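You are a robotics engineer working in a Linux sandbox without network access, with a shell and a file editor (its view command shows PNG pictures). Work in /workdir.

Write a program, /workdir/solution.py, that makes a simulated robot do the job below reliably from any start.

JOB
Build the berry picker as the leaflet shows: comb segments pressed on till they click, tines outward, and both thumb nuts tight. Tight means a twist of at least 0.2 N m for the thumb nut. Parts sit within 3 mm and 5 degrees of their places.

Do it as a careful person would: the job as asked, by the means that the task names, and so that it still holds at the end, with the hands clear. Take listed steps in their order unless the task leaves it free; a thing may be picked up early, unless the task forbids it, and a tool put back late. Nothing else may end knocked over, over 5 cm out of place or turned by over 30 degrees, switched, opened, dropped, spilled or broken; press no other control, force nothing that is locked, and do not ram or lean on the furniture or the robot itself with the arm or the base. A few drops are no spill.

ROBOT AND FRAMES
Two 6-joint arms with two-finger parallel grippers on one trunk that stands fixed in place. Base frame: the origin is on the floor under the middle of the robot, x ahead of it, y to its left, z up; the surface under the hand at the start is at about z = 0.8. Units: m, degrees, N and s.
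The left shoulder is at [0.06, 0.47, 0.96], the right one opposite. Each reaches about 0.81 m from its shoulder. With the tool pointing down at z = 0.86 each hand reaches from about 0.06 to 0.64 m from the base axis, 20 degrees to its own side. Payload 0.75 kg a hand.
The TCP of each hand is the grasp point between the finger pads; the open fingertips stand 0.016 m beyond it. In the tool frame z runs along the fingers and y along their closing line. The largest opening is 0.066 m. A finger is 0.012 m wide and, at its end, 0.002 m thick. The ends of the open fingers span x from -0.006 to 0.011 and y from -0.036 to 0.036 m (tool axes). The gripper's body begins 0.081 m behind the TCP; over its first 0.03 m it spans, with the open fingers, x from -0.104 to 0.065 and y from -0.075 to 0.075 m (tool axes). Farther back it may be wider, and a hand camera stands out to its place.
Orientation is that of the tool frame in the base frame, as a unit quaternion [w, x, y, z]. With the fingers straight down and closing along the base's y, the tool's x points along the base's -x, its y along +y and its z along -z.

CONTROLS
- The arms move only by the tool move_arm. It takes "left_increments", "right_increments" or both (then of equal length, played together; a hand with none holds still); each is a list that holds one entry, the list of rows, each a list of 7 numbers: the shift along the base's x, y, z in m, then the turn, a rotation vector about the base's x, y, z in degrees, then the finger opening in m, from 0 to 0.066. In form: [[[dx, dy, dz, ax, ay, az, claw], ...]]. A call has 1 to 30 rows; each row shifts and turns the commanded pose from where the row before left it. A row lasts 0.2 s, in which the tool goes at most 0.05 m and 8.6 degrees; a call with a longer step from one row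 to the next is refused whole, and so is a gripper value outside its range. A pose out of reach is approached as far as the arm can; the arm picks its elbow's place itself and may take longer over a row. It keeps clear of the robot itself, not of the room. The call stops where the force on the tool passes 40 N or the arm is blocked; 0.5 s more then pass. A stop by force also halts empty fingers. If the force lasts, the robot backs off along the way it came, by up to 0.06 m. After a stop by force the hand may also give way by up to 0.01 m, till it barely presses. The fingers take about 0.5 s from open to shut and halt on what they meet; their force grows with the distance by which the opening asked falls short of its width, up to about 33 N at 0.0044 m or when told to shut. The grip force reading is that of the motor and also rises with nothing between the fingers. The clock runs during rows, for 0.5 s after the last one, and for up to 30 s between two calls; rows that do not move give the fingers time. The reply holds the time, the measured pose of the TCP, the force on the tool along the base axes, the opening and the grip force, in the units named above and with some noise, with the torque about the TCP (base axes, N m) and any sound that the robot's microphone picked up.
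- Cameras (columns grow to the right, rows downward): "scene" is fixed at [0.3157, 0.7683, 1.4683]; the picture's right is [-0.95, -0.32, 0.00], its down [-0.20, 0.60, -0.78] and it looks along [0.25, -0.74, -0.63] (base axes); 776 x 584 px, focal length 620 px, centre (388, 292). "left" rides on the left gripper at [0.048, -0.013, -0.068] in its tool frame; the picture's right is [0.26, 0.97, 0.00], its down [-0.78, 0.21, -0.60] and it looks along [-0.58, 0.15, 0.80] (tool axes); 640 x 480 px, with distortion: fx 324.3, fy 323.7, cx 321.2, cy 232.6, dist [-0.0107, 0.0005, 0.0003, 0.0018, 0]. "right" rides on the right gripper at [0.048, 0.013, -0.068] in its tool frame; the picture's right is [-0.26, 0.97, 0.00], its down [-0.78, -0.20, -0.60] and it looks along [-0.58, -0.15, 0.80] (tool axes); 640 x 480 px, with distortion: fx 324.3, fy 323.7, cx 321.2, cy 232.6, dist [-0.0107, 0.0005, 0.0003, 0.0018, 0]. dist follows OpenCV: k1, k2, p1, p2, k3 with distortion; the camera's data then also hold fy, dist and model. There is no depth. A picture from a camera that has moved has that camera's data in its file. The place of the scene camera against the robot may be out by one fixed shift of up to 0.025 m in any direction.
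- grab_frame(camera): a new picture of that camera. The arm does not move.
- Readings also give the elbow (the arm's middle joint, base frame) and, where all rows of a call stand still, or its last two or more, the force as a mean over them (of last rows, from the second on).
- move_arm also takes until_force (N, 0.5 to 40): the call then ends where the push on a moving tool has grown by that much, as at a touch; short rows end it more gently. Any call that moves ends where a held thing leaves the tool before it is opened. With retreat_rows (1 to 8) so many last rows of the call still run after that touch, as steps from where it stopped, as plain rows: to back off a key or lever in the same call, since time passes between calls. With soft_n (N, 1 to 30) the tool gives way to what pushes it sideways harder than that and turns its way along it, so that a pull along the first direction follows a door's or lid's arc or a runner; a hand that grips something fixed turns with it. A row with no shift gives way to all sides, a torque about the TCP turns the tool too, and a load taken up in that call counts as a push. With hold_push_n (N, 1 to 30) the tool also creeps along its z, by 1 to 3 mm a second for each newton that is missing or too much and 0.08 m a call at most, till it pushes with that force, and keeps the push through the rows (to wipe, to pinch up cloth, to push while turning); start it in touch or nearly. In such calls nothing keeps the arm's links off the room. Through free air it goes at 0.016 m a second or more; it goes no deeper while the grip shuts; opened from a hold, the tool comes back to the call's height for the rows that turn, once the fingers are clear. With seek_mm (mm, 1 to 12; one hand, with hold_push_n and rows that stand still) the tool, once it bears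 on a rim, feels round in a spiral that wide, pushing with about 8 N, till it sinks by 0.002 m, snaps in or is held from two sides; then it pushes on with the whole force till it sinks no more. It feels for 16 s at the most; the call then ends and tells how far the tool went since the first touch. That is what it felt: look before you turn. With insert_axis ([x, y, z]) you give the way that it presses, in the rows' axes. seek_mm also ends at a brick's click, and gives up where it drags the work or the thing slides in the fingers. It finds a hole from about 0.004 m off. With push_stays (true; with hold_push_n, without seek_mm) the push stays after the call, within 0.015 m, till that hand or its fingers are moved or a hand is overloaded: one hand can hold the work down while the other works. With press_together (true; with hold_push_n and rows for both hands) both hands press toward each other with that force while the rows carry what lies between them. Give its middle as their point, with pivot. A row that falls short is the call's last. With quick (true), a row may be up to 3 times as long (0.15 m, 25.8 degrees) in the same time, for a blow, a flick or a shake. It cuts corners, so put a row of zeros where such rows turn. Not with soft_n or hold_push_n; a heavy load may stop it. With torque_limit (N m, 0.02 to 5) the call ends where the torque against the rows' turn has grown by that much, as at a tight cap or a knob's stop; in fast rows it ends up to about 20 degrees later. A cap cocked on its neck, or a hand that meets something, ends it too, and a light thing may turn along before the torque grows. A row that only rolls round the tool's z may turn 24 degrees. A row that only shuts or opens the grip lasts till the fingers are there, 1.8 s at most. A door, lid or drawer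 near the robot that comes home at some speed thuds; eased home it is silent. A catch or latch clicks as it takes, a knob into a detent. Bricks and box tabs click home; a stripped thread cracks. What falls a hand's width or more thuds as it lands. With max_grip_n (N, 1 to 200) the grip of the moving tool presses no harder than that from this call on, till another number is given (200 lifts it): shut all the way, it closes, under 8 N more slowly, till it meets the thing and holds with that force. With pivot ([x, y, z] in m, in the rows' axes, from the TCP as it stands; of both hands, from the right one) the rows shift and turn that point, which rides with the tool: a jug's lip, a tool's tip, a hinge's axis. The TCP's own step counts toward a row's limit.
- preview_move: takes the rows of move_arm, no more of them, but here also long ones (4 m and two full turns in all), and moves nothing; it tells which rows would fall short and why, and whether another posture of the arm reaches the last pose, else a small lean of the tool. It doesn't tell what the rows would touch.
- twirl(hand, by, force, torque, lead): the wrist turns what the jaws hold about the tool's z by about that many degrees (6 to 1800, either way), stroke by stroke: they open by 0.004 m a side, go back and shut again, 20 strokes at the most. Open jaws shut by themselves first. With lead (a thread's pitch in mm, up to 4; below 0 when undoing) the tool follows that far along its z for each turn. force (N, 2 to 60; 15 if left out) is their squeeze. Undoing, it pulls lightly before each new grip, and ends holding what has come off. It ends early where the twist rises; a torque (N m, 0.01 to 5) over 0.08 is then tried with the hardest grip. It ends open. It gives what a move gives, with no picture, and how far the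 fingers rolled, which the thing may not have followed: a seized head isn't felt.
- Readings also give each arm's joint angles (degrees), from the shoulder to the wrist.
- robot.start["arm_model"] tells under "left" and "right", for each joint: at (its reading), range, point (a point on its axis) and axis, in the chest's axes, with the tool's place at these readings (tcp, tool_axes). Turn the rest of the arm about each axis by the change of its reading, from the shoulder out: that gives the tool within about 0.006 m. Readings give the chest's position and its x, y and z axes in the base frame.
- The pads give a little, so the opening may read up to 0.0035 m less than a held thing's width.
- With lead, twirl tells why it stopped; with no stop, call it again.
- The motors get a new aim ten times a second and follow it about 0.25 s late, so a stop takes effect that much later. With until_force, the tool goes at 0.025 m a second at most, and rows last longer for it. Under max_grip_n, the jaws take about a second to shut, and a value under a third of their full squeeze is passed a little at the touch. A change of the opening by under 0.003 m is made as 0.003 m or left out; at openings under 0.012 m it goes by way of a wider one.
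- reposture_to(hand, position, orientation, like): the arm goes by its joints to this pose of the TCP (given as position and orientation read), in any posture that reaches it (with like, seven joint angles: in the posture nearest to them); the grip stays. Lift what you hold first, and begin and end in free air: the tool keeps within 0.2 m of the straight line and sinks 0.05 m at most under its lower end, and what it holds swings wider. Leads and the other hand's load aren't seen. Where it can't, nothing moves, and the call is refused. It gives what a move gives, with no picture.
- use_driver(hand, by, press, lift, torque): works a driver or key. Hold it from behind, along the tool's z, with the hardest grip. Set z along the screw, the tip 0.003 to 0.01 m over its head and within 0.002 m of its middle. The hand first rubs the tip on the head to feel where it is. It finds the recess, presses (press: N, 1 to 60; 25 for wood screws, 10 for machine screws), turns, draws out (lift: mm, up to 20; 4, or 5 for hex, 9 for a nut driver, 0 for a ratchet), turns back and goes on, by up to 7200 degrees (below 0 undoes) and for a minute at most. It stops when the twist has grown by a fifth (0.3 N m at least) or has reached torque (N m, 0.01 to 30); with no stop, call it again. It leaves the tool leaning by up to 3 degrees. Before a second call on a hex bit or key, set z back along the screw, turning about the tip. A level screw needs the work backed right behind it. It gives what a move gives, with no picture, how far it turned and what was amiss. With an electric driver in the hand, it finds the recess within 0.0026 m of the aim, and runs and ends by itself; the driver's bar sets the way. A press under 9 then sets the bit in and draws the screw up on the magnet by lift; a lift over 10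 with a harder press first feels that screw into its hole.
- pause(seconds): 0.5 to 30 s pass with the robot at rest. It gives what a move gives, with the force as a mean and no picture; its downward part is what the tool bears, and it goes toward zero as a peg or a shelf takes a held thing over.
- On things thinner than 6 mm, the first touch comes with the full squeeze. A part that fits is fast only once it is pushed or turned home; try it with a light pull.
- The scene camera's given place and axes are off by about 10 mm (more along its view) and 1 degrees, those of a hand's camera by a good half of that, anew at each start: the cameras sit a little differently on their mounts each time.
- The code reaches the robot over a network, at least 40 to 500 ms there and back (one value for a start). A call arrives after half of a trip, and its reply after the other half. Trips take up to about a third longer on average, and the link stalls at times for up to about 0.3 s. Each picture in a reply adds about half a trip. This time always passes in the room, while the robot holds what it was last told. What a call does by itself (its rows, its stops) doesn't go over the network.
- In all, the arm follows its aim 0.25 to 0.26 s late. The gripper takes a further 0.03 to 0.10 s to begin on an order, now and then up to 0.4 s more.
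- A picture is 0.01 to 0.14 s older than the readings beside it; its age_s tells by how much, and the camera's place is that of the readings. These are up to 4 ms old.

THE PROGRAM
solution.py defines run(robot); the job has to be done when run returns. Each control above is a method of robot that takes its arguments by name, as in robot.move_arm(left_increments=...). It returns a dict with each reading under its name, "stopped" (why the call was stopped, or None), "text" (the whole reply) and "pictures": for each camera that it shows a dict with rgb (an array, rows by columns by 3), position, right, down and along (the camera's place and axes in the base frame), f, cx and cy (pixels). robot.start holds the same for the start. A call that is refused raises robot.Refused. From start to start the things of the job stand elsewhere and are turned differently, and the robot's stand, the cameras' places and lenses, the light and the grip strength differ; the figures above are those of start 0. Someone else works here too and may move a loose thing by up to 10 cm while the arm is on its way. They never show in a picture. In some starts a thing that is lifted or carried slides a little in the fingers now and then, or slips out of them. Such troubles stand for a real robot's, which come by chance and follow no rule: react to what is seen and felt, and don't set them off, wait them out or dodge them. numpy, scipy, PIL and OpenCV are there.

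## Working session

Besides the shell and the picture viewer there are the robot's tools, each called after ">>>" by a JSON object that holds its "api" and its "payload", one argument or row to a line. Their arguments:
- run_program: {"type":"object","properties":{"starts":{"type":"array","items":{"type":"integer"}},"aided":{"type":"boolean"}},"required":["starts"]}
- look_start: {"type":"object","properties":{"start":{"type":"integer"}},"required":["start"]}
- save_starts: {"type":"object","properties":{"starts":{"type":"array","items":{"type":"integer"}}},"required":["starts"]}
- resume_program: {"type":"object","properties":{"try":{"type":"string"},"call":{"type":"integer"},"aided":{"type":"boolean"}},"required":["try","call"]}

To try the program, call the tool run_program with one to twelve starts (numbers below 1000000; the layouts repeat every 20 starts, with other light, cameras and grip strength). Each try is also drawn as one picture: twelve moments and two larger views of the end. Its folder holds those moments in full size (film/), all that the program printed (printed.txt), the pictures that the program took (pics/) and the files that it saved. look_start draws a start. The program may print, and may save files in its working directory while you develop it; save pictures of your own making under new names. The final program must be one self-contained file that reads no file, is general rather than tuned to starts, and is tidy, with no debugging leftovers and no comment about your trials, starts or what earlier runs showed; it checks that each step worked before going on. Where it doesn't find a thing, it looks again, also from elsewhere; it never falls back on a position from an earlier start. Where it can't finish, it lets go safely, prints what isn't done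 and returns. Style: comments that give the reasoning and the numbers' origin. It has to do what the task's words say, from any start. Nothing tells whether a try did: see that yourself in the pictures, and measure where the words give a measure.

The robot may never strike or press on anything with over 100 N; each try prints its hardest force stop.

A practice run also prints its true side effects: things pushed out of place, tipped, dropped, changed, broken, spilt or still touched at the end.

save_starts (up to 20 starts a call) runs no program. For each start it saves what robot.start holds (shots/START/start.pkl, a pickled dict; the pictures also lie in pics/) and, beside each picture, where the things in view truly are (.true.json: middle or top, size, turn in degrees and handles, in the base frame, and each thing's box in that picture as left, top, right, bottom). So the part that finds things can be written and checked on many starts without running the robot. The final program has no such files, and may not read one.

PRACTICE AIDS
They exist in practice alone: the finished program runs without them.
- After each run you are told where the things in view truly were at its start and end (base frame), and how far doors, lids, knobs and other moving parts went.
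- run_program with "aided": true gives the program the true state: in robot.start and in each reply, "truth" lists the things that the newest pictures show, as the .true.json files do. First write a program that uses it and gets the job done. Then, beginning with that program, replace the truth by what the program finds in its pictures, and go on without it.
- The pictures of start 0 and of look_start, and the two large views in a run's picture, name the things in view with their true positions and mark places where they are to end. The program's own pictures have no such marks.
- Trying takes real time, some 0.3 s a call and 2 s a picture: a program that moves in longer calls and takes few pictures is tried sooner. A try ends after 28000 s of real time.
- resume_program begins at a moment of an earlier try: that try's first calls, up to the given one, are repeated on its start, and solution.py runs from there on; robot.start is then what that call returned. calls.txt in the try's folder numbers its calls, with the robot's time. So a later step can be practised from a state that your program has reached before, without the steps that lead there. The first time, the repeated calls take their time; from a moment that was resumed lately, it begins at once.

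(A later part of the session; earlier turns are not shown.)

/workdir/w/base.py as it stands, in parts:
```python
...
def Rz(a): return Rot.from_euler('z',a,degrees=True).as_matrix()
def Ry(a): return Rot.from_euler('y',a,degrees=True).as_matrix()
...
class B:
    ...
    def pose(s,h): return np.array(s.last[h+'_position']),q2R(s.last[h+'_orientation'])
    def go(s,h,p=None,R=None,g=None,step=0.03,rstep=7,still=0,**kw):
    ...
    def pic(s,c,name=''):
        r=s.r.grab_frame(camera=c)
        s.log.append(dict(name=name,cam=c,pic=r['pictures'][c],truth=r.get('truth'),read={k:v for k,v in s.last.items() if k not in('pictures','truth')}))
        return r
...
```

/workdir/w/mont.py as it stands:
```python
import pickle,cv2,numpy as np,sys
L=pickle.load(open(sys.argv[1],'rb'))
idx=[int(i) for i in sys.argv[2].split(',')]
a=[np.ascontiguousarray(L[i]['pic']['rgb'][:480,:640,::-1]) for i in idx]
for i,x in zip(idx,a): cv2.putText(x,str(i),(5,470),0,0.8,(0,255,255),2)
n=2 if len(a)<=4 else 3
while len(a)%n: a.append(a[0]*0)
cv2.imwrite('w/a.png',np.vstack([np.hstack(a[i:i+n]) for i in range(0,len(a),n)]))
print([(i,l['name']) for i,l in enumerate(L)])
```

View /workdir/w/a.png

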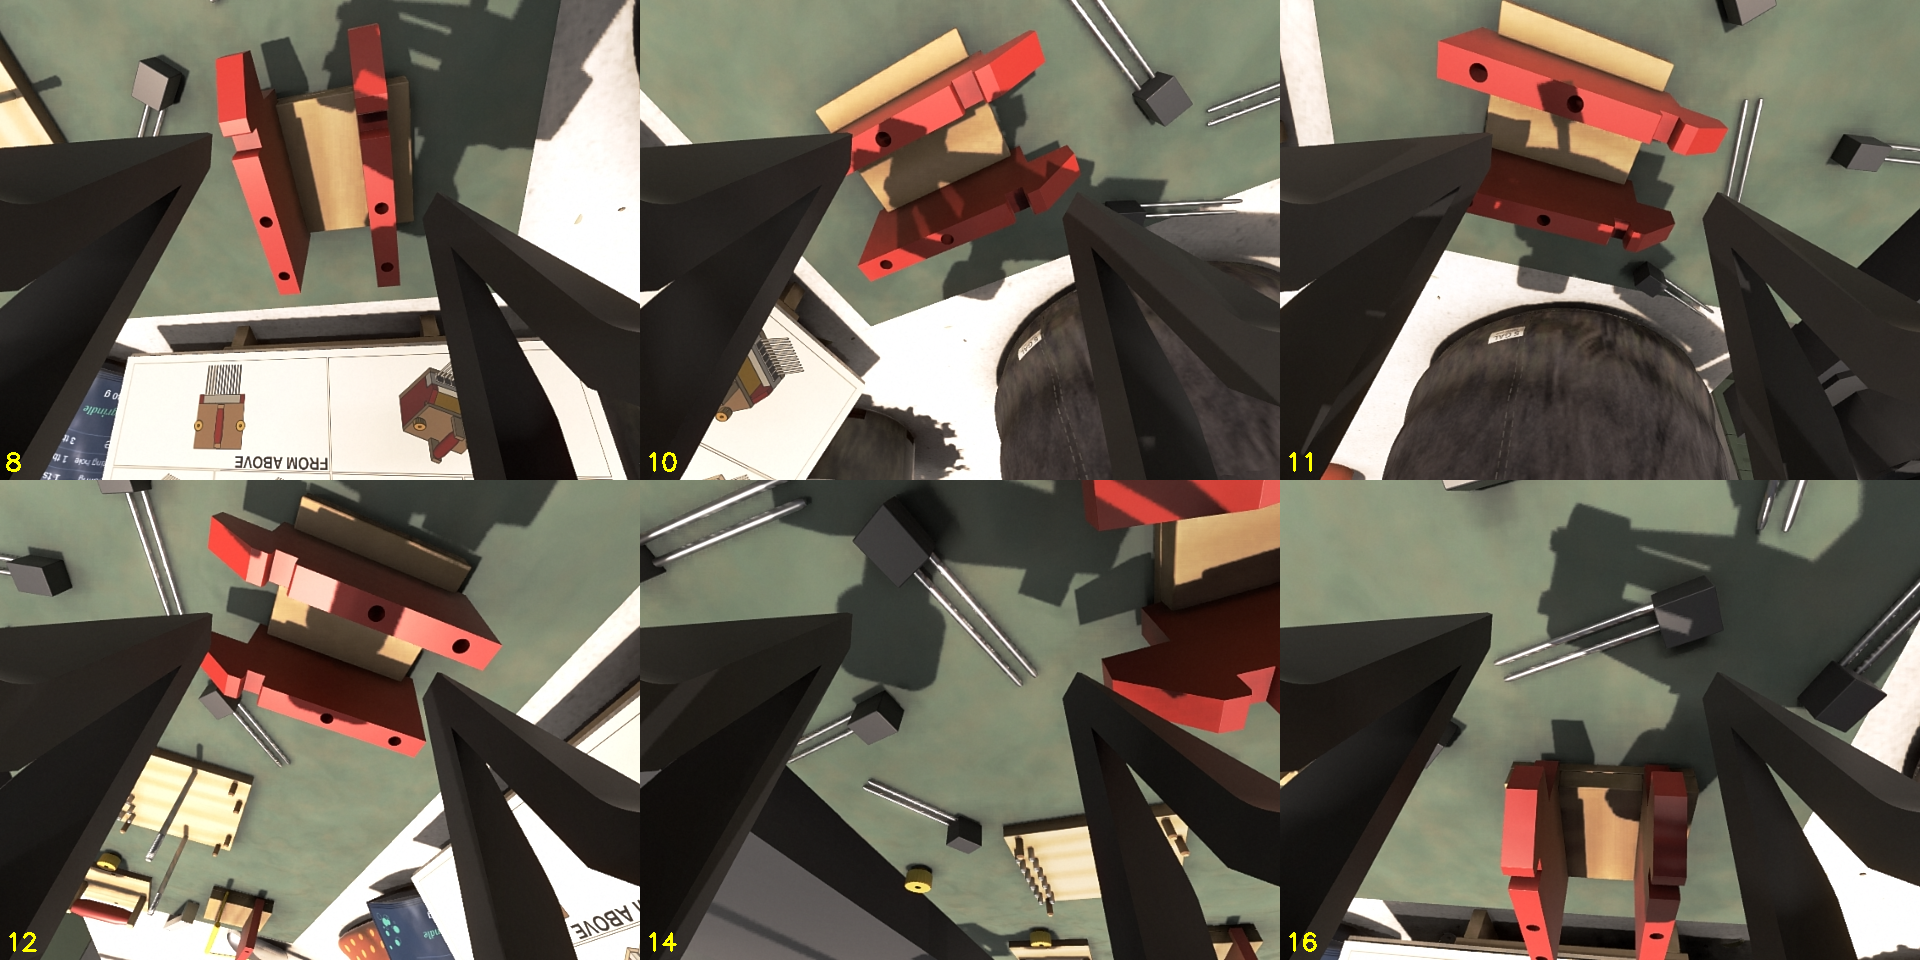

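```bash
cd /workdir; python3 w/mont.py runs/004_start7/log.pkl 25,27,29,32,34,42 >/dev/null; grep -o "'name': '[a-z0-9 ]*', 'centre': [^}]*" -h /dev/null; python3 -c "
import pickle
L=pickle.load(open('runs/004_start7/log.pkl','rb'))
S={}
for l in L:
    for t in l['truth'] or []: S[(t['name'],tuple(t['centre']))]=t
for t in S.values():
    if 'comb' not in t['name']: print(t)
"
```

```text
{'name': 'clamp bar', 'centre': [0.444, -0.353, 0.822], 'size': [0.136, 0.02, 0.028], 'yaw': -104.0, 'tilt': 7, 'foot_top_z': [0.8, 0.844]}
{'name': 'picker side', 'centre': [0.505, 0.285, 0.852], 'size': [0.013, 0.13, 0.062], 'yaw': -90.0, 'tilt': 0, 'foot_top_z': [0.821, 0.883]}
{'name': 'picker side', 'centre': [0.505, 0.225, 0.852], 'size': [0.013, 0.13, 0.062], 'yaw': -90.0, 'tilt': 0, 'foot_top_z': [0.821, 0.883]}
{'name': 'picker back', 'centre': [0.555, -0.245, 0.852], 'size': [0.108, 0.012, 0.062], 'yaw': -90.0, 'tilt': 0, 'foot_top_z': [0.821, 0.883]}
{'name': 'berry gate', 'centre': [0.505, -0.245, 0.847], 'size': [0.134, 0.008, 0.052], 'yaw': -90.0, 'tilt': 0, 'foot_top_z': [0.821, 0.873]}
{'name': 'handle plate', 'centre': [0.336, -0.295, 0.84], 'size': [0.136, 0.107, 0.051], 'yaw': 88.0, 'tilt': 0, 'foot_top_z': [0.815, 0.866]}
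{'name': 'thumb nut', 'centre': [0.337, -0.187, 0.823], 'size': [0.026, 0.026, 0.016], 'yaw': 14.0, 'tilt': 0, 'foot_top_z': [0.815, 0.831]}
{'name': 'thumb nut', 'centre': [0.258, 0.012, 0.823], 'size': [0.026, 0.026, 0.016], 'yaw': -90.0, 'tilt': 0, 'foot_top_z': [0.815, 0.831]}
{'name': 'picker floor', 'centre': [0.425, 0.005, 0.862], 'size': [0.136, 0.13, 0.094], 'yaw': -90.0, 'tilt': 0, 'foot_top_z': [0.815, 0.909]}
{'name': 'picker work board', 'centre': [0.445, 0.005, 0.807], 'size': [0.76, 0.42, 0.015], 'yaw': -90.0, 'tilt': 0, 'foot_top_z': [0.8, 0.815]}
{'name': 'side wall block', 'centre': [0.515, 0.255, 0.824], 'size': [0.09, 0.104, 0.018], 'yaw': 0.0, 'tilt': 0, 'foot_top_z': [0.815, 0.833]}
{'name': 'dry leaf', 'centre': [0.596, 0.433, 0.801], 'size': [0.01, 0.004, 0.002], 'yaw': -10.0, 'tilt': 0, 'foot_top_z': [0.8, 0.802]}
{'name': 'picker leaflet', 'centre': [0.783, 0.224, 0.967], 'size': [0.42, 0.193, 0.265], 'yaw': -91.0, 'tilt': 0, 'foot_top_z': [0.834, 1.099]}
{'name': 'back wall block', 'centre': [0.53, -0.245, 0.824], 'size': [0.09, 0.094, 0.018], 'yaw': -90.0, 'tilt': 0, 'foot_top_z': [0.815, 0.833]}
{'name': 'potting scoop', 'centre': [0.635, -0.47, 0.821], 'size': [0.219, 0.075, 0.041], 'yaw': -28.0, 'tilt': 0, 'foot_top_z': [0.8, 0.841], 'handles': [[0.693, -0.5, 0.825]]}
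{'name': 'grow bag rim', 'centre': [0.429, 0.586, 0.993], 'corners': [[0.592, 0.626, 1.035], [0.409, 0.747, 0.949], [0.256, 0.607, 1.037], [0.449, 0.418, 1.034]], 'top_z': 1.046}
```

View /workdir/w/a.png

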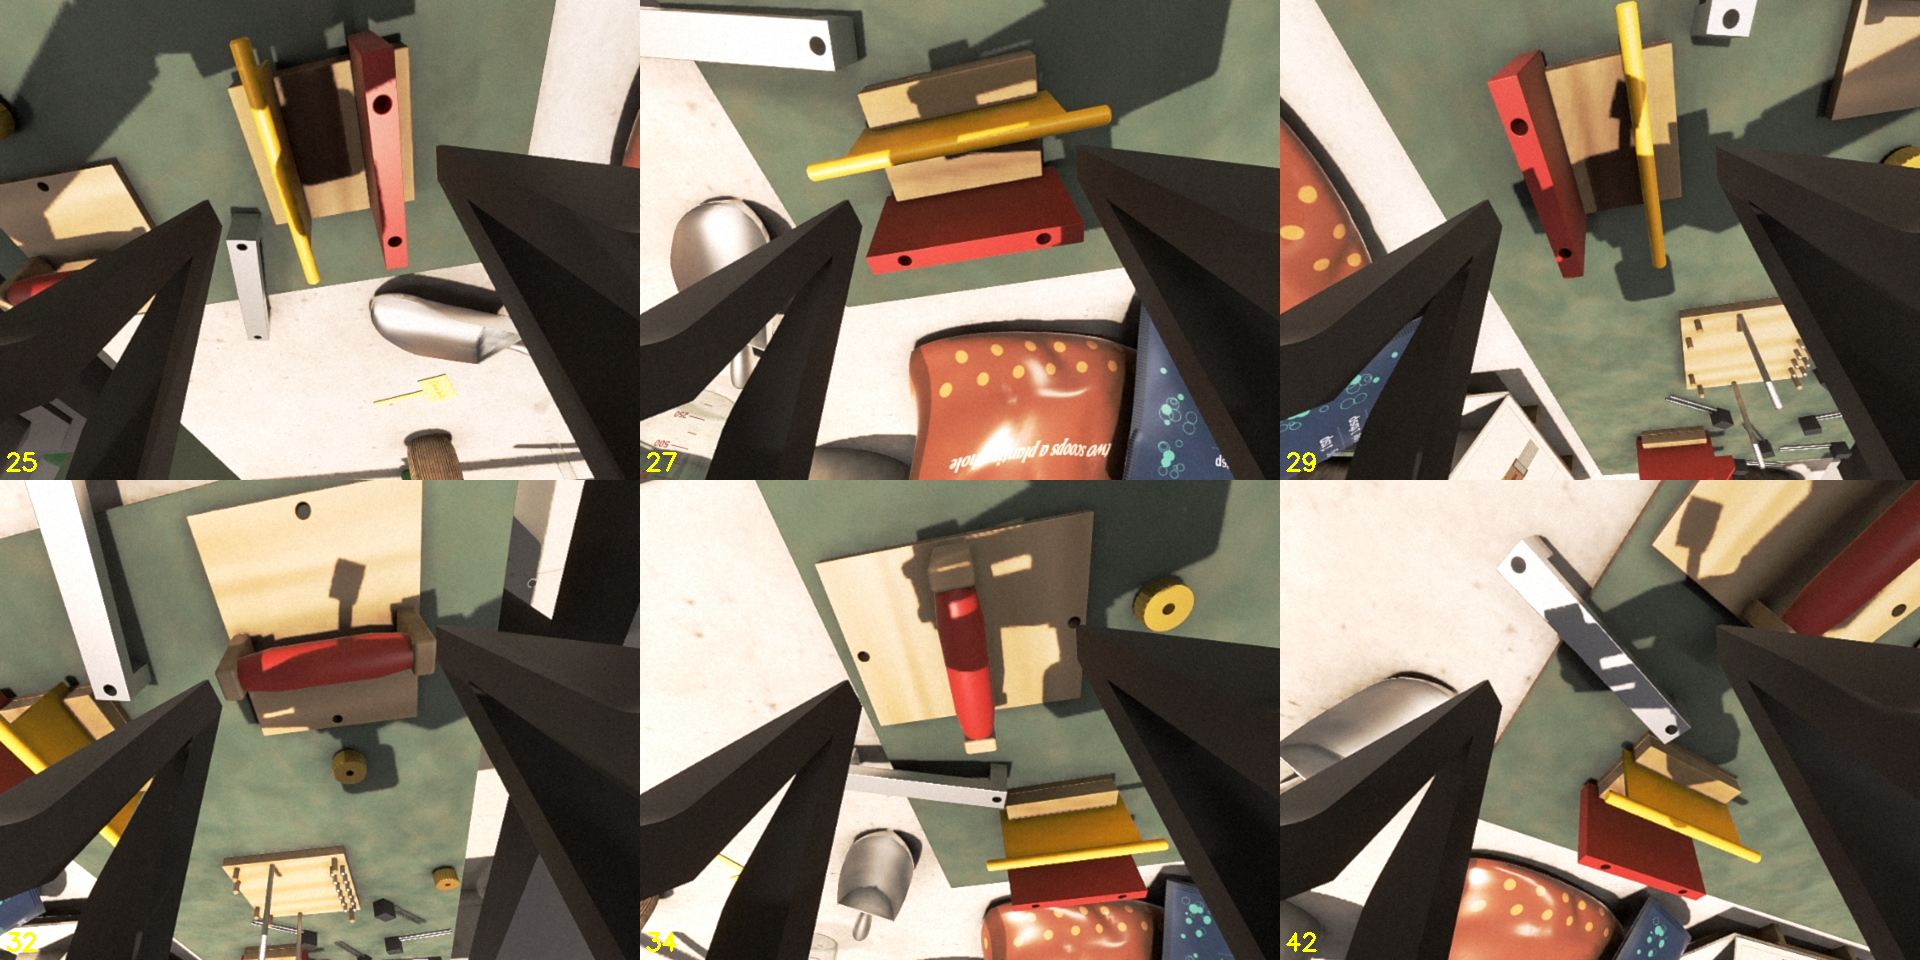

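```bash
cd /workdir
cat > w/pnp.py <<'E'
import pickle,cv2,numpy as np
from base import *
L=pickle.load(open('../runs/004_start7/log.pkl','rb'))
def KD(p): return np.array([[p['f'],0,p['cx']],[0,p['fy'],p['cy']],[0,0,1]]),np.array(p['dist'])
p=L[2]['pic'];K,D=KD(p)
obj=np.array([[-65,68,0],[65,68,0],[65,-68,0],[-65,-68,0]],float)
im=np.array([[257,14],[474,94],[378,259],[225,212]],float)
ok,r,t=cv2.solvePnP(obj,im,K,D,flags=cv2.SOLVEPNP_IPPE);r,t=cv2.solvePnPRefineLM(obj,im,K,D,r,t)
R=cv2.Rodrigues(r)[0];c=(-R.T@t).ravel();print(c,R,cv2.projectPoints(obj,r,t,K,D)[0].reshape(-1,2)-im)
print((p['position']-[0.425,0.005,0.823])*1e3,p['right'],p['down'],p['along'])
def ray(u,v,z):
    x=cv2.undistortPoints(np.array([[[u,v]]],float),K,D).ravel();d=R.T@np.r_[x,1];return c+d*(z-c[2])/d[2]
for n,(u,v),z in [('pegFL',(271,37),16),('pegRL',(451,104),16),('back1',(439,153),16),('back2',(389,237),16),('pegRR',(365,258),16),('pegFR',(234,220),16),('rodL',(402,130),86),('rodR',(306,322),86),('rodLb',(388,78),0),('rodRb',(326,211),0),('s1',(256,66),8),('s2',(276,73),8),('s3',(250,98),8),('s4',(268,104),8),('s11',(233,197),8),('s12',(247,201),8)]:
    print(n,ray(u,v,z).round(1),ray(u,v,z-4).round(1))
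a=L[2]['pic']['rgb'][0:340,200:500,::-1];b=L[7]['pic']['rgb'][140:480,170:560,::-1]
cv2.imwrite('a.png',cv2.resize(np.hstack([a,b]),None,fx=2.6,fy=2.6,interpolation=cv2.INTER_CUBIC))
E
cd w; python3 pnp.py
```

```text
[-16.1064  91.2971 206.6508] [[ 0.9499  0.2996 -0.0896]
 [ 0.293  -0.7526  0.5897]
 [ 0.1093 -0.5863 -0.8027]] [[-0.0946 -0.4321]
 [-0.5343  0.6057]
 [ 1.0745 -0.0772]
 [-0.1714 -0.1173]]
[-20.7  92.7 199. ] [ 0.9652  0.2604 -0.024 ] [ 0.2224 -0.7695  0.5987] [ 0.1375 -0.5832 -0.8006]
pegFL [-52.2  62.   16. ] [-53.   61.4  12. ]
pegRL [50.2 61.7 16. ] [51.5 61.1 12. ]
back1 [58.2 34.5 16. ] [59.8 33.3 12. ]
back2 [ 57.  -33.9  16. ] [ 58.5 -36.5  12. ]
pegRR [ 48.5 -58.8  16. ] [ 49.9 -61.9  12. ]
pegFR [-53.7 -60.4  16. ] [-54.5 -63.6  12. ]
rodL [14.  58.8 86. ] [15.  57.7 82. ]
rodR [ 11.5 -62.2  86. ] [ 12.4 -67.3  82. ]
rodLb [14.7 60.5  0. ] [15.3 59.9 -4. ]
rodRb [  9.3 -39.    0. ] [  9.8 -41.5  -4. ]
s1 [-58.9  44.3   8. ] [-59.7  43.3   4. ]
s2 [-47.1  44.3   8. ] [-47.8  43.4   4. ]
s3 [-59.1  26.    8. ] [-60.   24.7   4. ]
s4 [-48.   26.1   8. ] [-48.6  24.8   4. ]
s11 [-59.  -46.5   8. ] [-59.8 -49.3   4. ]
s12 [-48.5 -46.2   8. ] [-49.2 -49.    4. ]
```

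View /workdir/w/a.png

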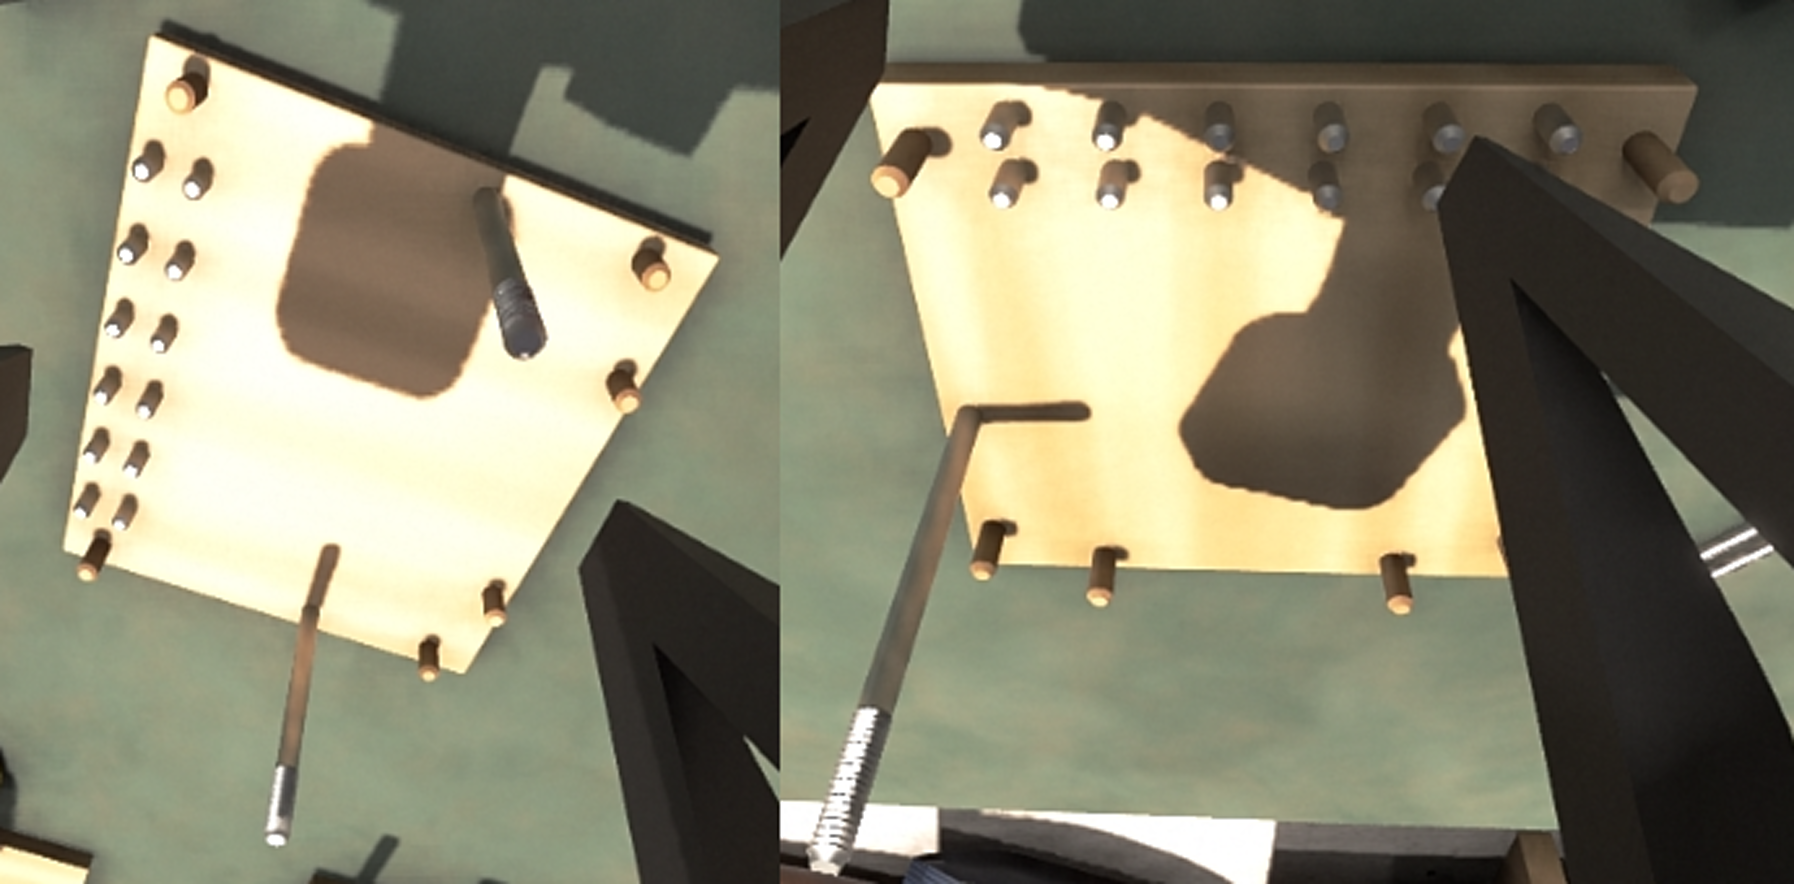

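```bash
mkdir -p /workdir/src; cd /workdir/src; cat > a_geom.py <<'E'
import itertools

import cv2
import numpy as np
from scipy.spatial.transform import Rotation

# ---------------------------------------------------------------------------
# Poses are 4 x 4 matrices; lengths in m and angles in rad unless a name or
# a factor (MM, DEG) says otherwise.
# ---------------------------------------------------------------------------
MM = 1e-3
DEG = np.pi / 180
X, Y, Z = np.eye(3)


def rot(vector):
    return cv2.Rodrigues(np.asarray(vector, float))[0]


def rotvec(matrix):
    return Rotation.from_matrix(matrix[:3, :3]).as_rotvec()


def pose(at=(0, 0, 0), turn=None):
    T = np.eye(4)
    T[:3, 3] = at
    if turn is not None:
        T[:3, :3] = turn
    return T


def flat(x, y, z, yaw=0.0):
    return pose((x, y, z), rot(Z * yaw))


def inv(T):
    return pose(-T[:3, :3].T @ T[:3, 3], T[:3, :3].T)


def apply(T, points):
    return np.asarray(points) @ T[:3, :3].T + T[:3, 3]


def shifted(T, by):
    return pose(T[:3, 3] + by, T[:3, :3])


def nudge(T, step):
    """T shifted by step[:3] and turned by step[3:], both in its own axes."""
    return T @ pose(step[:3], rot(step[3:]))


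def between(A, B):
    """The step with which nudge takes A to B."""
    D = inv(A) @ B
    return np.r_[D[:3, 3], rotvec(D)]


def adjoint(T):
    """Turns a small step in T's own axes into the same step in T's parent frame."""
    A = np.zeros((6, 6))
    A[:3, :3] = A[3:, 3:] = T[:3, :3]
    A[:3, 3:] = np.cross(T[:3, 3], T[:3, :3].T).T
    return A


def yaw_of(T):
    return np.arctan2(T[1, 0] - T[0, 1], T[0, 0] + T[1, 1])


def tilt_of(T):
    return np.arccos(np.clip(T[2, 2], -1, 1))


def wrap(angle):
    return (angle + np.pi) % (2 * np.pi) - np.pi


def unit(v):
    return v / np.maximum(np.linalg.norm(v, axis=-1, keepdims=True), 1e-12)


def spread(shift_mm, turn_deg):
    """Covariance of a pose from the standard deviations of its six numbers."""
    return np.diag(np.r_[np.ones(3) * shift_mm * MM, np.ones(3) * turn_deg * DEG] ** 2)

E
cat > b_shape.py <<'E'

# ---------------------------------------------------------------------------
# Models of the parts: points along their edges, and convex solids that hide
# edges from a camera and that the hand has to keep clear of.
# ---------------------------------------------------------------------------
WOOD, RED, YELLOW, BLACK, METAL, HOLE, BOARD = range(7)


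class Shape:
    """Built in mm, kept in m."""

    def __init__(self):
        self.rows, self.solids, self.corners = [], [], []

    def edge(self, a, b, n1, n2, stuff, pitch=3.0, radius=0.0, count=None):
        """An edge between faces with normals n1 and n2, or (radius) a round bar's flank."""
        a, b = np.array(a, float), np.array(b, float)
        count = count or max(2, int(round(np.linalg.norm(b - a) / pitch)))
        for s in (np.arange(count) + 0.7) / (count + 0.4):
            self.rows.append([*(a + s * (b - a)) * MM, *unit(b - a), *n1, *n2, radius * MM, stuff])

    def ring(self, centre, axis, radius, stuff, count=12):
        """A rim: of a cylinder's end that faces along axis, or of a hole."""
        u = unit(np.cross(axis, X if abs(axis[0]) < 0.9 else Y))
        for angle in (np.arange(count) + 0.5) * 2 * np.pi / count:
            out = rot(np.array(axis) * angle) @ u
            self.rows.append([*(centre + radius * out) * MM, *np.cross(axis, out), *axis,
                              *(axis if stuff == HOLE else out), 0, stuff])
            if stuff == HOLE:
                self.rows[-1][9:12] = out

    def solid(self, outline, axis, low, high):
        """A convex prism; outline runs anticlockwise round the axis (0, 1 or 2)."""
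        u, v, w = np.roll(np.eye(3), -axis - 1, axis=0)
        ring = np.array(outline, float) @ [u, v]
        normals = unit(np.cross(np.roll(ring, -1, axis=0) - ring, w))
        self.solids.append((np.vstack([normals, w, -w]),
                            np.r_[(normals * ring).sum(1), high, -low] * MM))
        self.corners.append(np.vstack([ring + low * w, ring + high * w]) * MM)

    def prism(self, outline, axis, low, high, stuff, pieces=None, pitch=3.0):
        """A prism with its edges; pieces splits an outline that is not convex."""
        u, v, w = np.roll(np.eye(3), -axis - 1, axis=0)
        ring = np.array(outline, float) @ [u, v]
        normals = unit(np.cross(np.roll(ring, -1, axis=0) - ring, w))
        for i, (a, b) in enumerate(zip(ring, np.roll(ring, -1, axis=0))):
            self.edge(a + low * w, b + low * w, normals[i], -w, stuff, pitch)
            self.edge(a + high * w, b + high * w, normals[i], w, stuff, pitch)
            if np.cross(normals[i - 1], normals[i]) @ w > 0:
                self.edge(a + low * w, a + high * w, normals[i - 1], normals[i], stuff, pitch)
        for piece in pieces or [outline]:
            self.solid(piece, axis, low, high)

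    def box(self, xs, ys, zs, stuff, pitch=3.0):
        outline = [(xs[0], ys[0]), (xs[1], ys[0]), (xs[1], ys[1]), (xs[0], ys[1])]
        self.prism(outline, 2, *zs, stuff, pitch=pitch)

    def bar(self, centre, axis, low, high, radius, stuff, pitch=3.0, cone=0.0):
        """A round bar along an axis; its last stretch of length cone tapers."""
        u, v, w = np.roll(np.eye(3), -axis - 1, axis=0)
        c = centre[0] * u + centre[1] * v
        for side in (-1, 1):
            self.edge(c + low * w, c + (high - cone) * w, w, w, stuff, pitch, side * radius)
        angles = np.arange(8) * np.pi / 4
        self.solid(np.c_[np.cos(angles), np.sin(angles)] * radius + centre, axis, low, high)

    def done(self):
        rows = np.array(self.rows)
        self.points, self.tangents = rows[:, 0:3], rows[:, 3:6]
        self.n1, self.n2, self.radius = rows[:, 6:9], rows[:, 9:12], rows[:, 12]
        self.stuff = rows[:, 13].astype(int)
        # All solids get the same number of faces, so that they are tested in one go.
        most = max(len(b) for _, b in self.solids)
        self.faces = np.array([np.resize(n, (most, 3)) for n, _ in self.solids])
        self.offsets = np.array([np.resize(b, most) for _, b in self.solids])
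        self.hull = np.vstack(self.corners)
        return self

    def outline(self, eye):
        """Edge points as seen from eye: place, way out of the part, and whether
        the point is on the outline (else on a crease) and faces the eye at all."""
        view = unit(eye - self.points)
        across = unit(np.cross(self.tangents, view))
        points = self.points + across * self.radius[:, None]
        f1, f2 = (self.n1 * view).sum(1), (self.n2 * view).sum(1)
        is_round, is_hole = self.radius != 0, self.stuff == HOLE
        out = np.where(is_round[:, None], across * np.sign(self.radius)[:, None], self.n1 + self.n2)
        out[is_hole] = self.n2[is_hole]
        rim = is_round | is_hole | (np.minimum(f1, f2) < 0)
        seen = np.where(is_hole, f1 > 0.3, is_round | (np.maximum(f1, f2) > 0.03))
        return points, across * np.sign((across * out).sum(1))[:, None], rim, seen

    def hides(self, points, eye, slack=0.3 * MM):
        """Which of the lines from points to eye pass through the part."""
        start = np.einsum('sfk,nk->nsf', self.faces, points) - self.offsets + slack
        end = self.faces @ eye - self.offsets + slack
        with np.errstate(divide='ignore', invalid='ignore'):
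            cross = start / (start - end)
        enter = np.where(start > 0, np.where(end < 0, cross, 2.0), 0.0).max(2)
        leave = np.where((start <= 0) & (end > 0), cross, 1.0).min(2)
        return (enter < leave).any(1)

    def distance(self, points):
        """About how far points lie outside the part (too little near corners)."""
        return (np.einsum('sfk,nk->nsf', self.faces, points) - self.offsets).max(2).min(1)

E
cat > ../w/models0.py <<'E'
from eng import *
def floor(t=8,sx0=-59,sx1=-48,sp=18,sr=2,sh=8,pr=3,ph=14,fx=-53.5,py=61.5,rx=50,bx=59,by=35,qx=14,qr=2.5,qr2=3,c=1.2,L=65,W=68):
    s=Shape(); s.box((-L,L),(-W,W),(0,t),WOOD)
    for x in (sx0,sx1):
        for i in range(6):
            y=(i-2.5)*sp
            s.edge((x,y,t+1),(x,y,t+sh-c),Z,Z,METAL,radius=sr,count=2);s.edge((x,y,t+1),(x,y,t+sh-c),Z,Z,METAL,radius=-sr,count=2)
            a=np.arange(8)*np.pi/4; s.solid(np.c_[np.cos(a),np.sin(a)]*sr+(x,y),2,t,t+sh-c)
            s.ring(np.array([x,y,t+sh]),Z,sr-1,METAL,4)
    for x,y in [(fx,py),(rx,py),(bx,by)]:
        for k in (-1,1):
            for r in (pr,-pr): s.edge((x,k*y,t+1),(x,k*y,t+ph-c),Z,Z,METAL,radius=r,count=4)
            s.solid(np.c_[np.cos(a),np.sin(a)]*pr+(x,k*y),2,t,t+ph-c)
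            s.ring(np.array([x,k*y,t+ph]),Z,pr-c,METAL,6)
    for k in (-1,1):
        s.bar((qx,k*py),2,t,70,qr,METAL,pitch=4); s.bar((qx,k*py),2,76,94,qr2,METAL,cone=3)
    return s.done()
E
cat > c_pic.py <<'E'

# ---------------------------------------------------------------------------
# Pictures, and fitting a model's edges to them.
# ---------------------------------------------------------------------------
class Picture:
    def __init__(self, data):
        self.rgb = np.asarray(data['rgb']).astype(np.float32)
        self.smooth = cv2.GaussianBlur(self.rgb, (0, 0), 0.6)
        self.f = np.array([data['f'], data.get('fy', data['f'])])
        self.centre = np.array([data['cx'], data['cy']])
        self.dist = np.array(data.get('dist', np.zeros(5)), float)
        u, _, vt = np.linalg.svd(np.c_[data['right'], data['down'], data['along']])
        self.told = pose(data['position'], u @ vt)
        self.free = np.ones(self.rgb.shape[:2], bool)

    def project(self, points):
        """Pixels of points that are given in the camera's axes."""
        xy = points[..., :2] / np.maximum(points[..., 2:], 5 * MM)
        x, y = np.moveaxis(np.clip(xy, -2, 2), -1, 0)
        k1, k2, p1, p2, k3 = self.dist
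        r2 = x * x + y * y
        k = 1 + r2 * (k1 + r2 * (k2 + r2 * k3))
        return np.stack([x * k + 2 * p1 * x * y + p2 * (r2 + 2 * x * x),
                         y * k + 2 * p2 * x * y + p1 * (r2 + 2 * y * y)], -1) * self.f + self.centre

    def rays(self, pixels):
        matrix = np.array([[self.f[0], 0, self.centre[0]], [0, self.f[1], self.centre[1]], [0, 0, 1]])
        xy = cv2.undistortPoints(np.array(pixels, float).reshape(-1, 1, 2), matrix, self.dist)[:, 0]
        return np.c_[xy, np.ones(len(xy))]

    def shows(self, pixels, border=3):
        height, width = self.free.shape
        u, v = np.moveaxis(np.round(pixels).astype(int), -1, 0)
        inside = (u >= border) & (u < width - border) & (v >= border) & (v < height - border)
        return inside & self.free[v.clip(0, height - 1), u.clip(0, width - 1)]

    def sample(self, pixels):
        pixels = pixels.astype(np.float32)
        return cv2.remap(self.smooth, pixels[..., 0], pixels[..., 1], cv2.INTER_CUBIC,
                         borderMode=cv2.BORDER_REPLICATE)


def hues(rgb):
    """log(R/G) and log(G/B), which a shadow leaves alone; the 12 calms the noise in the dark."""
    logs = np.log(np.maximum(rgb, 0) + 12)
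    return logs[..., 0] - logs[..., 1], logs[..., 1] - logs[..., 2], logs.mean(-1)


def soft(value, low, high):
    return np.clip((value - low) / (high - low), 0, 1)


def likeness(stuff, inner, outer):
    """How well (0.1 to 1) the colours on the two sides of an outline suit the part's stuff."""
    (u1, v1, l1), (u0, v0, l0) = hues(inner), hues(outer)
    suits = np.choose(stuff[:, None], [
        soft(u1 - u0 + 0.3 * (v1 - v0), -0.02, 0.1) * soft(u1, 0.6, 0.4),    # wood
        soft(u1 - u0, 0.03, 0.25) * soft(u1, 0.15, 0.35),                    # red
        soft(v1 - v0, 0.03, 0.2) * soft(v1, 0.15, 0.35),                     # yellow, brass
        soft(inner.max(-1), 200, 150) * (0.5 + 0.5 * soft(l0 - l1, -0.1, 0.1)),    # black
        np.ones_like(u1),                                                    # metal mirrors anything
        soft(l0 - l1, 0.0, 0.2),                                             # hole
        soft(u0 - u1, 0.0, 0.08)])                                           # green board
    return 0.1 + 0.9 * suits


def visible_edges(picture, shape, T, others=()):
    """The model's edge points that the picture can show, for the model at T in the camera's axes.
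    others are (shape, pose in the camera's axes) of things that may stand in the way."""
    eye = inv(T)[:3, 3]
    points, out, rim, seen = shape.outline(eye)
    in_camera = apply(T, points)
    pixels = picture.project(in_camera)
    keep = np.flatnonzero(seen & picture.shows(pixels) & (in_camera[:, 2] > 15 * MM))
    keep = keep[~shape.hides(points[keep], eye)]
    for other, U in others:
        back = inv(U)
        keep = keep[~other.hides(apply(back, in_camera[keep]), back[:3, 3], slack=-0.5 * MM)]
    along = picture.project(apply(T, points[keep] + shape.tangents[keep] * 0.2 * MM)) - pixels[keep]
    normal = unit(along)[:, ::-1] * (1, -1)
    outward = picture.project(apply(T, points[keep] + out[keep] * 0.2 * MM)) - pixels[keep]
    normal *= np.where((normal * outward).sum(1) < 0, -1, 1)[:, None]
    return keep, points[keep], pixels[keep], normal, rim[keep]


def edge_profiles(picture, pixels, normal, stuff, rim, reach):
    """Along each point's normal, at whole pixels from -reach to reach: how much there is an
    edge (0 to 1, only at the steepest places), and where exactly it lies."""
    steps = np.arange(-reach - 3, reach + 4)
    line = pixels[:, None] + normal[:, None] * steps[:, None]
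    aside = normal[:, None, ::-1] * (1.2, -1.2)
    before, here, after = (picture.sample(line + k * aside) for k in (-1, 0, 1))
    colour = (before + here + after) / 3
    slope = np.linalg.norm(colour[:, 2:] - colour[:, :-2], axis=2) / 2
    left, middle, right = slope[:, 1:-3], slope[:, 2:-2], slope[:, 3:-1]
    peak = (middle > left) & (middle >= right) & picture.shows(line[:, 3:-3], 2)
    where = steps[3:-3] + np.clip(0.5 * (left - right) / np.minimum(left - 2 * middle + right, -1e-6), -0.5, 0.5)
    # An edge that crosses the model's edge at an angle is not that edge.
    skew = np.linalg.norm(after - before, axis=2)[:, 3:-3] / 2.4
    contrast = middle / (2.0 + 0.03 * colour[:, 3:-3].mean(2))
    worth = peak * contrast ** 2 / (1 + contrast ** 2) * soft(skew / (middle + 1), 0.7, 0.3)
    suits = likeness(stuff, colour[:, 1:-5], colour[:, 5:-1])
    return worth * np.where(rim[:, None], suits, 0.7), where


def pixel_slopes(picture, T, points, normal):
    """How far each edge point moves along its normal for a small step of T."""
    p = apply(T, points)
    n = normal * picture.f
    g = np.c_[n, -(n * p[:, :2]).sum(1) / p[:, 2]] / p[:, 2:] @ T[:3, :3]
    return np.c_[g, np.cross(points, g)]


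class Fit:
    """A model's pose in the camera's axes (T), what the picture alone tells about it (info,
    with pull, the gradient at T), the covariance with the guess counted in, the share of the
    edge points that were met (score) and how many there are."""

    def __init__(self, T, info, pull, covariance, score, count):
        self.T, self.info, self.pull, self.covariance = T, info, pull, covariance
        self.score, self.count = score, count


# Edges are found to about 0.4 px, but neighbours err alike; so each counts as 1.2 px.
EDGE_NOISE = 1.2


def refine(picture, shape, T, guess, covariance, others=(), widths=(3.0, 1.8, 1.1, 0.8)):
    """Draws the model from T onto the nearest edges, ever more narrowly."""
    prior = np.linalg.inv(covariance)
    for width in widths:
        keep, points, pixels, normal, rim = visible_edges(picture, shape, T, others)
        if len(keep) < 8:
            return Fit(guess, np.zeros((6, 6)), np.zeros(6), covariance, 0.0, len(keep))
        worth, where = edge_profiles(picture, pixels, normal, shape.stuff[keep], rim, int(2.5 * width) + 1)
        J = pixel_slopes(picture, T, points, normal)
        gone, step = between(guess, T), np.zeros(6)
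        for _ in range(5):
            miss = where - (J @ step)[:, None]
            share = worth * np.exp(-0.5 * (miss / width) ** 2)
            met = share.max(1)
            share /= share.sum(1, keepdims=True) + 0.15
            info = (J.T * share.sum(1)) @ J / EDGE_NOISE ** 2
            pull = J.T @ (share * miss).sum(1) / EDGE_NOISE ** 2
            change = np.linalg.solve(info + prior, pull - prior @ (gone + step))
            step += change
        T = nudge(T, step)
    return Fit(T, info, pull - info @ change, np.linalg.inv(info + prior), met.mean(), len(keep))


def fit(picture, shape, guess, covariance, others=(), tries=3):
    """The best pose near a guess. Many poses that the guess allows are scored against the edge
    profiles, the best ones are bred on, and the winners are refined."""
    keep, points, pixels, normal, rim = visible_edges(picture, shape, guess, others)
    if len(keep) < 8:
        return Fit(guess, np.zeros((6, 6)), np.zeros(6), covariance, 0.0, len(keep))
    rng = np.random.default_rng(len(keep))
    some = rng.permutation(len(keep))[:260]
    root = np.linalg.cholesky(covariance)
    J = pixel_slopes(picture, guess, points[some], normal[some]) @ root
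    reach = int(np.clip(2.8 * np.percentile(np.linalg.norm(J, axis=1), 85), 5, 70))
    worth, _ = edge_profiles(picture, pixels[some], normal[some], shape.stuff[keep[some]], rim[some], reach)
    # In these axes the guess is a unit ball, and gain tells the pixels moved for a unit step.
    _, gain, axes = np.linalg.svd(J / np.sqrt(len(some)), full_matrices=False)
    J, root = J @ axes.T, root @ axes.T
    offsets = np.arange(-reach, reach + 1)
    rows = np.arange(len(some))
    crowd = rng.normal(size=(2500, 6)) * np.where(gain > 2, 1.2, 0.3)
    for width in (4.0, 3.0, 2.2, 1.6, 1.2):
        bell = np.exp(-0.5 * (np.arange(-10, 11) / width) ** 2)
        padded = np.pad(worth, ((0, 0), (10, 10)))
        near = np.max([padded[:, i:i + len(offsets)] * b for i, b in enumerate(bell) if b > 0.05], axis=0)
        near[:, [0, -1]] = 0
        cells = np.clip(np.rint(crowd @ J.T).astype(int) + reach, 0, 2 * reach)
        scores = near[rows, cells].mean(1) - 0.004 * (crowd ** 2).sum(1)
        best = distinct(crowd[np.argsort(-scores)[:300]], gain, 1.5 * width, 10)
        jitter = rng.normal(size=(len(best), 90, 6)) * np.minimum(0.5 * width / gain, 0.5)
        jitter[:, 0] = 0
        crowd = (best[:, None] + jitter).reshape(-1, 6)
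    fits = [refine(picture, shape, nudge(guess, root @ c), guess, covariance, others)
            for c in distinct(best, gain, 3.0, tries)]
    return max(fits, key=lambda f: f.score - 0.004 * surprise(between(guess, f.T), covariance))


def distinct(crowd, gain, pixels, most):
    """The first few of the crowd that lie that many pixels from each other."""
    kept = []
    while len(crowd) and len(kept) < most:
        kept.append(crowd[0])
        crowd = crowd[np.linalg.norm((crowd - crowd[0]) * gain, axis=1) > pixels]
    return np.array(kept)


def surprise(step, covariance):
    return step @ np.linalg.solve(covariance, step)

E
cd ../w; cat > eng.py <<'E'
import glob,os,pickle
for f in sorted(glob.glob('/workdir/src/[a-c]_*.py')): exec(compile(open(f).read(),f,'exec'))
np.set_printoptions(precision=2,suppress=True,linewidth=200)
def draw(pic,items,scale=2,crop=None,img=None):
    im=cv2.resize(pic.rgb[:,:,::-1].astype(np.uint8),None,fx=scale,fy=scale,interpolation=cv2.INTER_CUBIC)
    allp=[]
    for k,(sh,T) in enumerate(items):
        keep,pts,px,n,rim=visible_edges(pic,sh,T,[x for j,x in enumerate(items) if j!=k])
        allp.append(px)
        for p,nn,r in zip(px,n,rim):
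            q=(p+0.5)*scale-0.5;t=nn[::-1]*(1,-1)*2
            cv2.line(im,tuple(((q-t)*16).astype(int)),tuple(((q+t)*16).astype(int)),(255,255,0) if r else (255,0,255),1,cv2.LINE_AA,4)
    if crop is not None:
        allp=np.vstack(allp[:1]); c=(allp.min(0)+allp.max(0))/2*scale if len(allp) else np.array([320,240])*scale
        x=int(np.clip(c[0]-crop[0]/2,0,im.shape[1]-crop[0]));y=int(np.clip(c[1]-crop[1]/2,0,im.shape[0]-crop[1]))
        im=im[y:y+crop[1],x:x+crop[0]]
    return im
def mont(a,n=3,name='/workdir/w/a.png'):
    a=list(a)
    while len(a)%n: a.append(a[0]*0)
    cv2.imwrite(name,np.vstack([np.hstack(a[i:i+n]) for i in range(0,len(a),n)]))
E
cat > t1.py <<'E'
from models0 import *
import time
L=pickle.load(open('../runs/004_start7/log.pkl','rb'))
M={}
for h in ('left','right'):
    a=np.array([l['pic']['rgb'] for l in L if l['cam']==h]).max(-1)
    M[h]=cv2.dilate((np.percentile(a,90,axis=0)<90).astype(np.uint8),np.ones((7,7)))==0
pickle.dump(M,open('mask7.pkl','wb'))
F=floor();W=flat(.425,.005,.815);out=[];R={}
for i,l in enumerate(L):
    if l['name'] not in('floor','studs'):continue
    p=Picture(l['pic']);p.free=M[l['cam']]
    g=inv(p.told)@W; A=adjoint(inv(g)); C=A@spread(7,2.5)@A.T
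    t=time.time();f=fit(p,F,g,C)
    for _ in range(1): f=fit(p,F,f.T,C*0.1)
    cam=W@inv(f.T)
    print(i,l['cam'],'%.2f'%f.score,f.count,(cam[:3,3]-p.told[:3,3])*1e3,rotvec(cam@inv(p.told))/DEG,np.sqrt(np.diag(f.covariance))*[1e3,1e3,1e3,57,57,57],'%.2fs'%(time.time()-t))
    R[i]=f.T; out.append(draw(p,[(F,f.T)],1.5,(480,450)))
mont(out[:4]+out[6:10]+out[10:14],4);pickle.dump(R,open('floor7.pkl','wb'))
E
python3 t1.py
```

```text
0 left 0.52 408 [5.04 5.08 5.98] [-2.25  2.68  3.05] [0.09 0.08 0.24 0.17 0.17 0.07] 0.17s
1 left 0.50 365 [7.05 3.67 6.85] [-2.36  4.04  3.17] [0.09 0.09 0.34 0.18 0.19 0.07] 0.16s
2 left 0.37 480 [5.89 5.43 1.99] [-2.65  4.41  3.  ] [0.07 0.1  0.24 0.18 0.12 0.07] 0.19s
3 left 0.37 448 [ 5.69  5.6  -0.54] [-1.95  4.82  2.81] [0.09 0.11 0.27 0.18 0.13 0.06] 0.16s
4 left 0.55 367 [8.44 6.85 7.18] [-1.84  3.36  3.16] [0.08 0.07 0.24 0.1  0.16 0.07] 0.17s
5 left 0.42 299 [11.92  7.9   3.59] [-1.3   4.6   3.23] [0.08 0.1  0.25 0.24 0.15 0.08] 0.15s
6 left 0.48 307 [ 5.42 -0.67  6.44] [-1.15  2.58  4.64] [0.1  0.07 0.14 0.12 0.1  0.08] 0.13s
7 left 0.53 363 [4.22 4.02 5.49] [-2.43  2.62  3.51] [0.11 0.07 0.16 0.11 0.11 0.07] 0.13s
19 right 0.51 459 [-3.98  3.27 -2.72] [ 0.43 -1.15  3.36] [0.09 0.07 0.21 0.13 0.15 0.07] 0.17s
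20 right 0.48 430 [-0.51  0.31 -3.23] [ 1.38 -1.01  3.4 ] [0.08 0.08 0.27 0.13 0.17 0.06] 0.14s
21 right 0.43 480 [ 5.02  2.14 -2.72] [ 1.44 -0.19  3.66] [0.07 0.09 0.21 0.16 0.13 0.07] 0.21s
22 right 0.40 453 [ 5.27  3.68 -4.01] [ 1.73 -0.29  3.69] [0.07 0.1  0.24 0.17 0.13 0.06] 0.14s
23 right 0.47 428 [-0.08 -0.2   2.38] [1.52 0.51 3.7 ] [0.08 0.08 0.26 0.1  0.15 0.07] 0.14s
24 right 0.46 387 [0.   3.44 1.11] [1.23 0.28 3.47] [0.07 0.07 0.21 0.12 0.12 0.06] 0.14s
```

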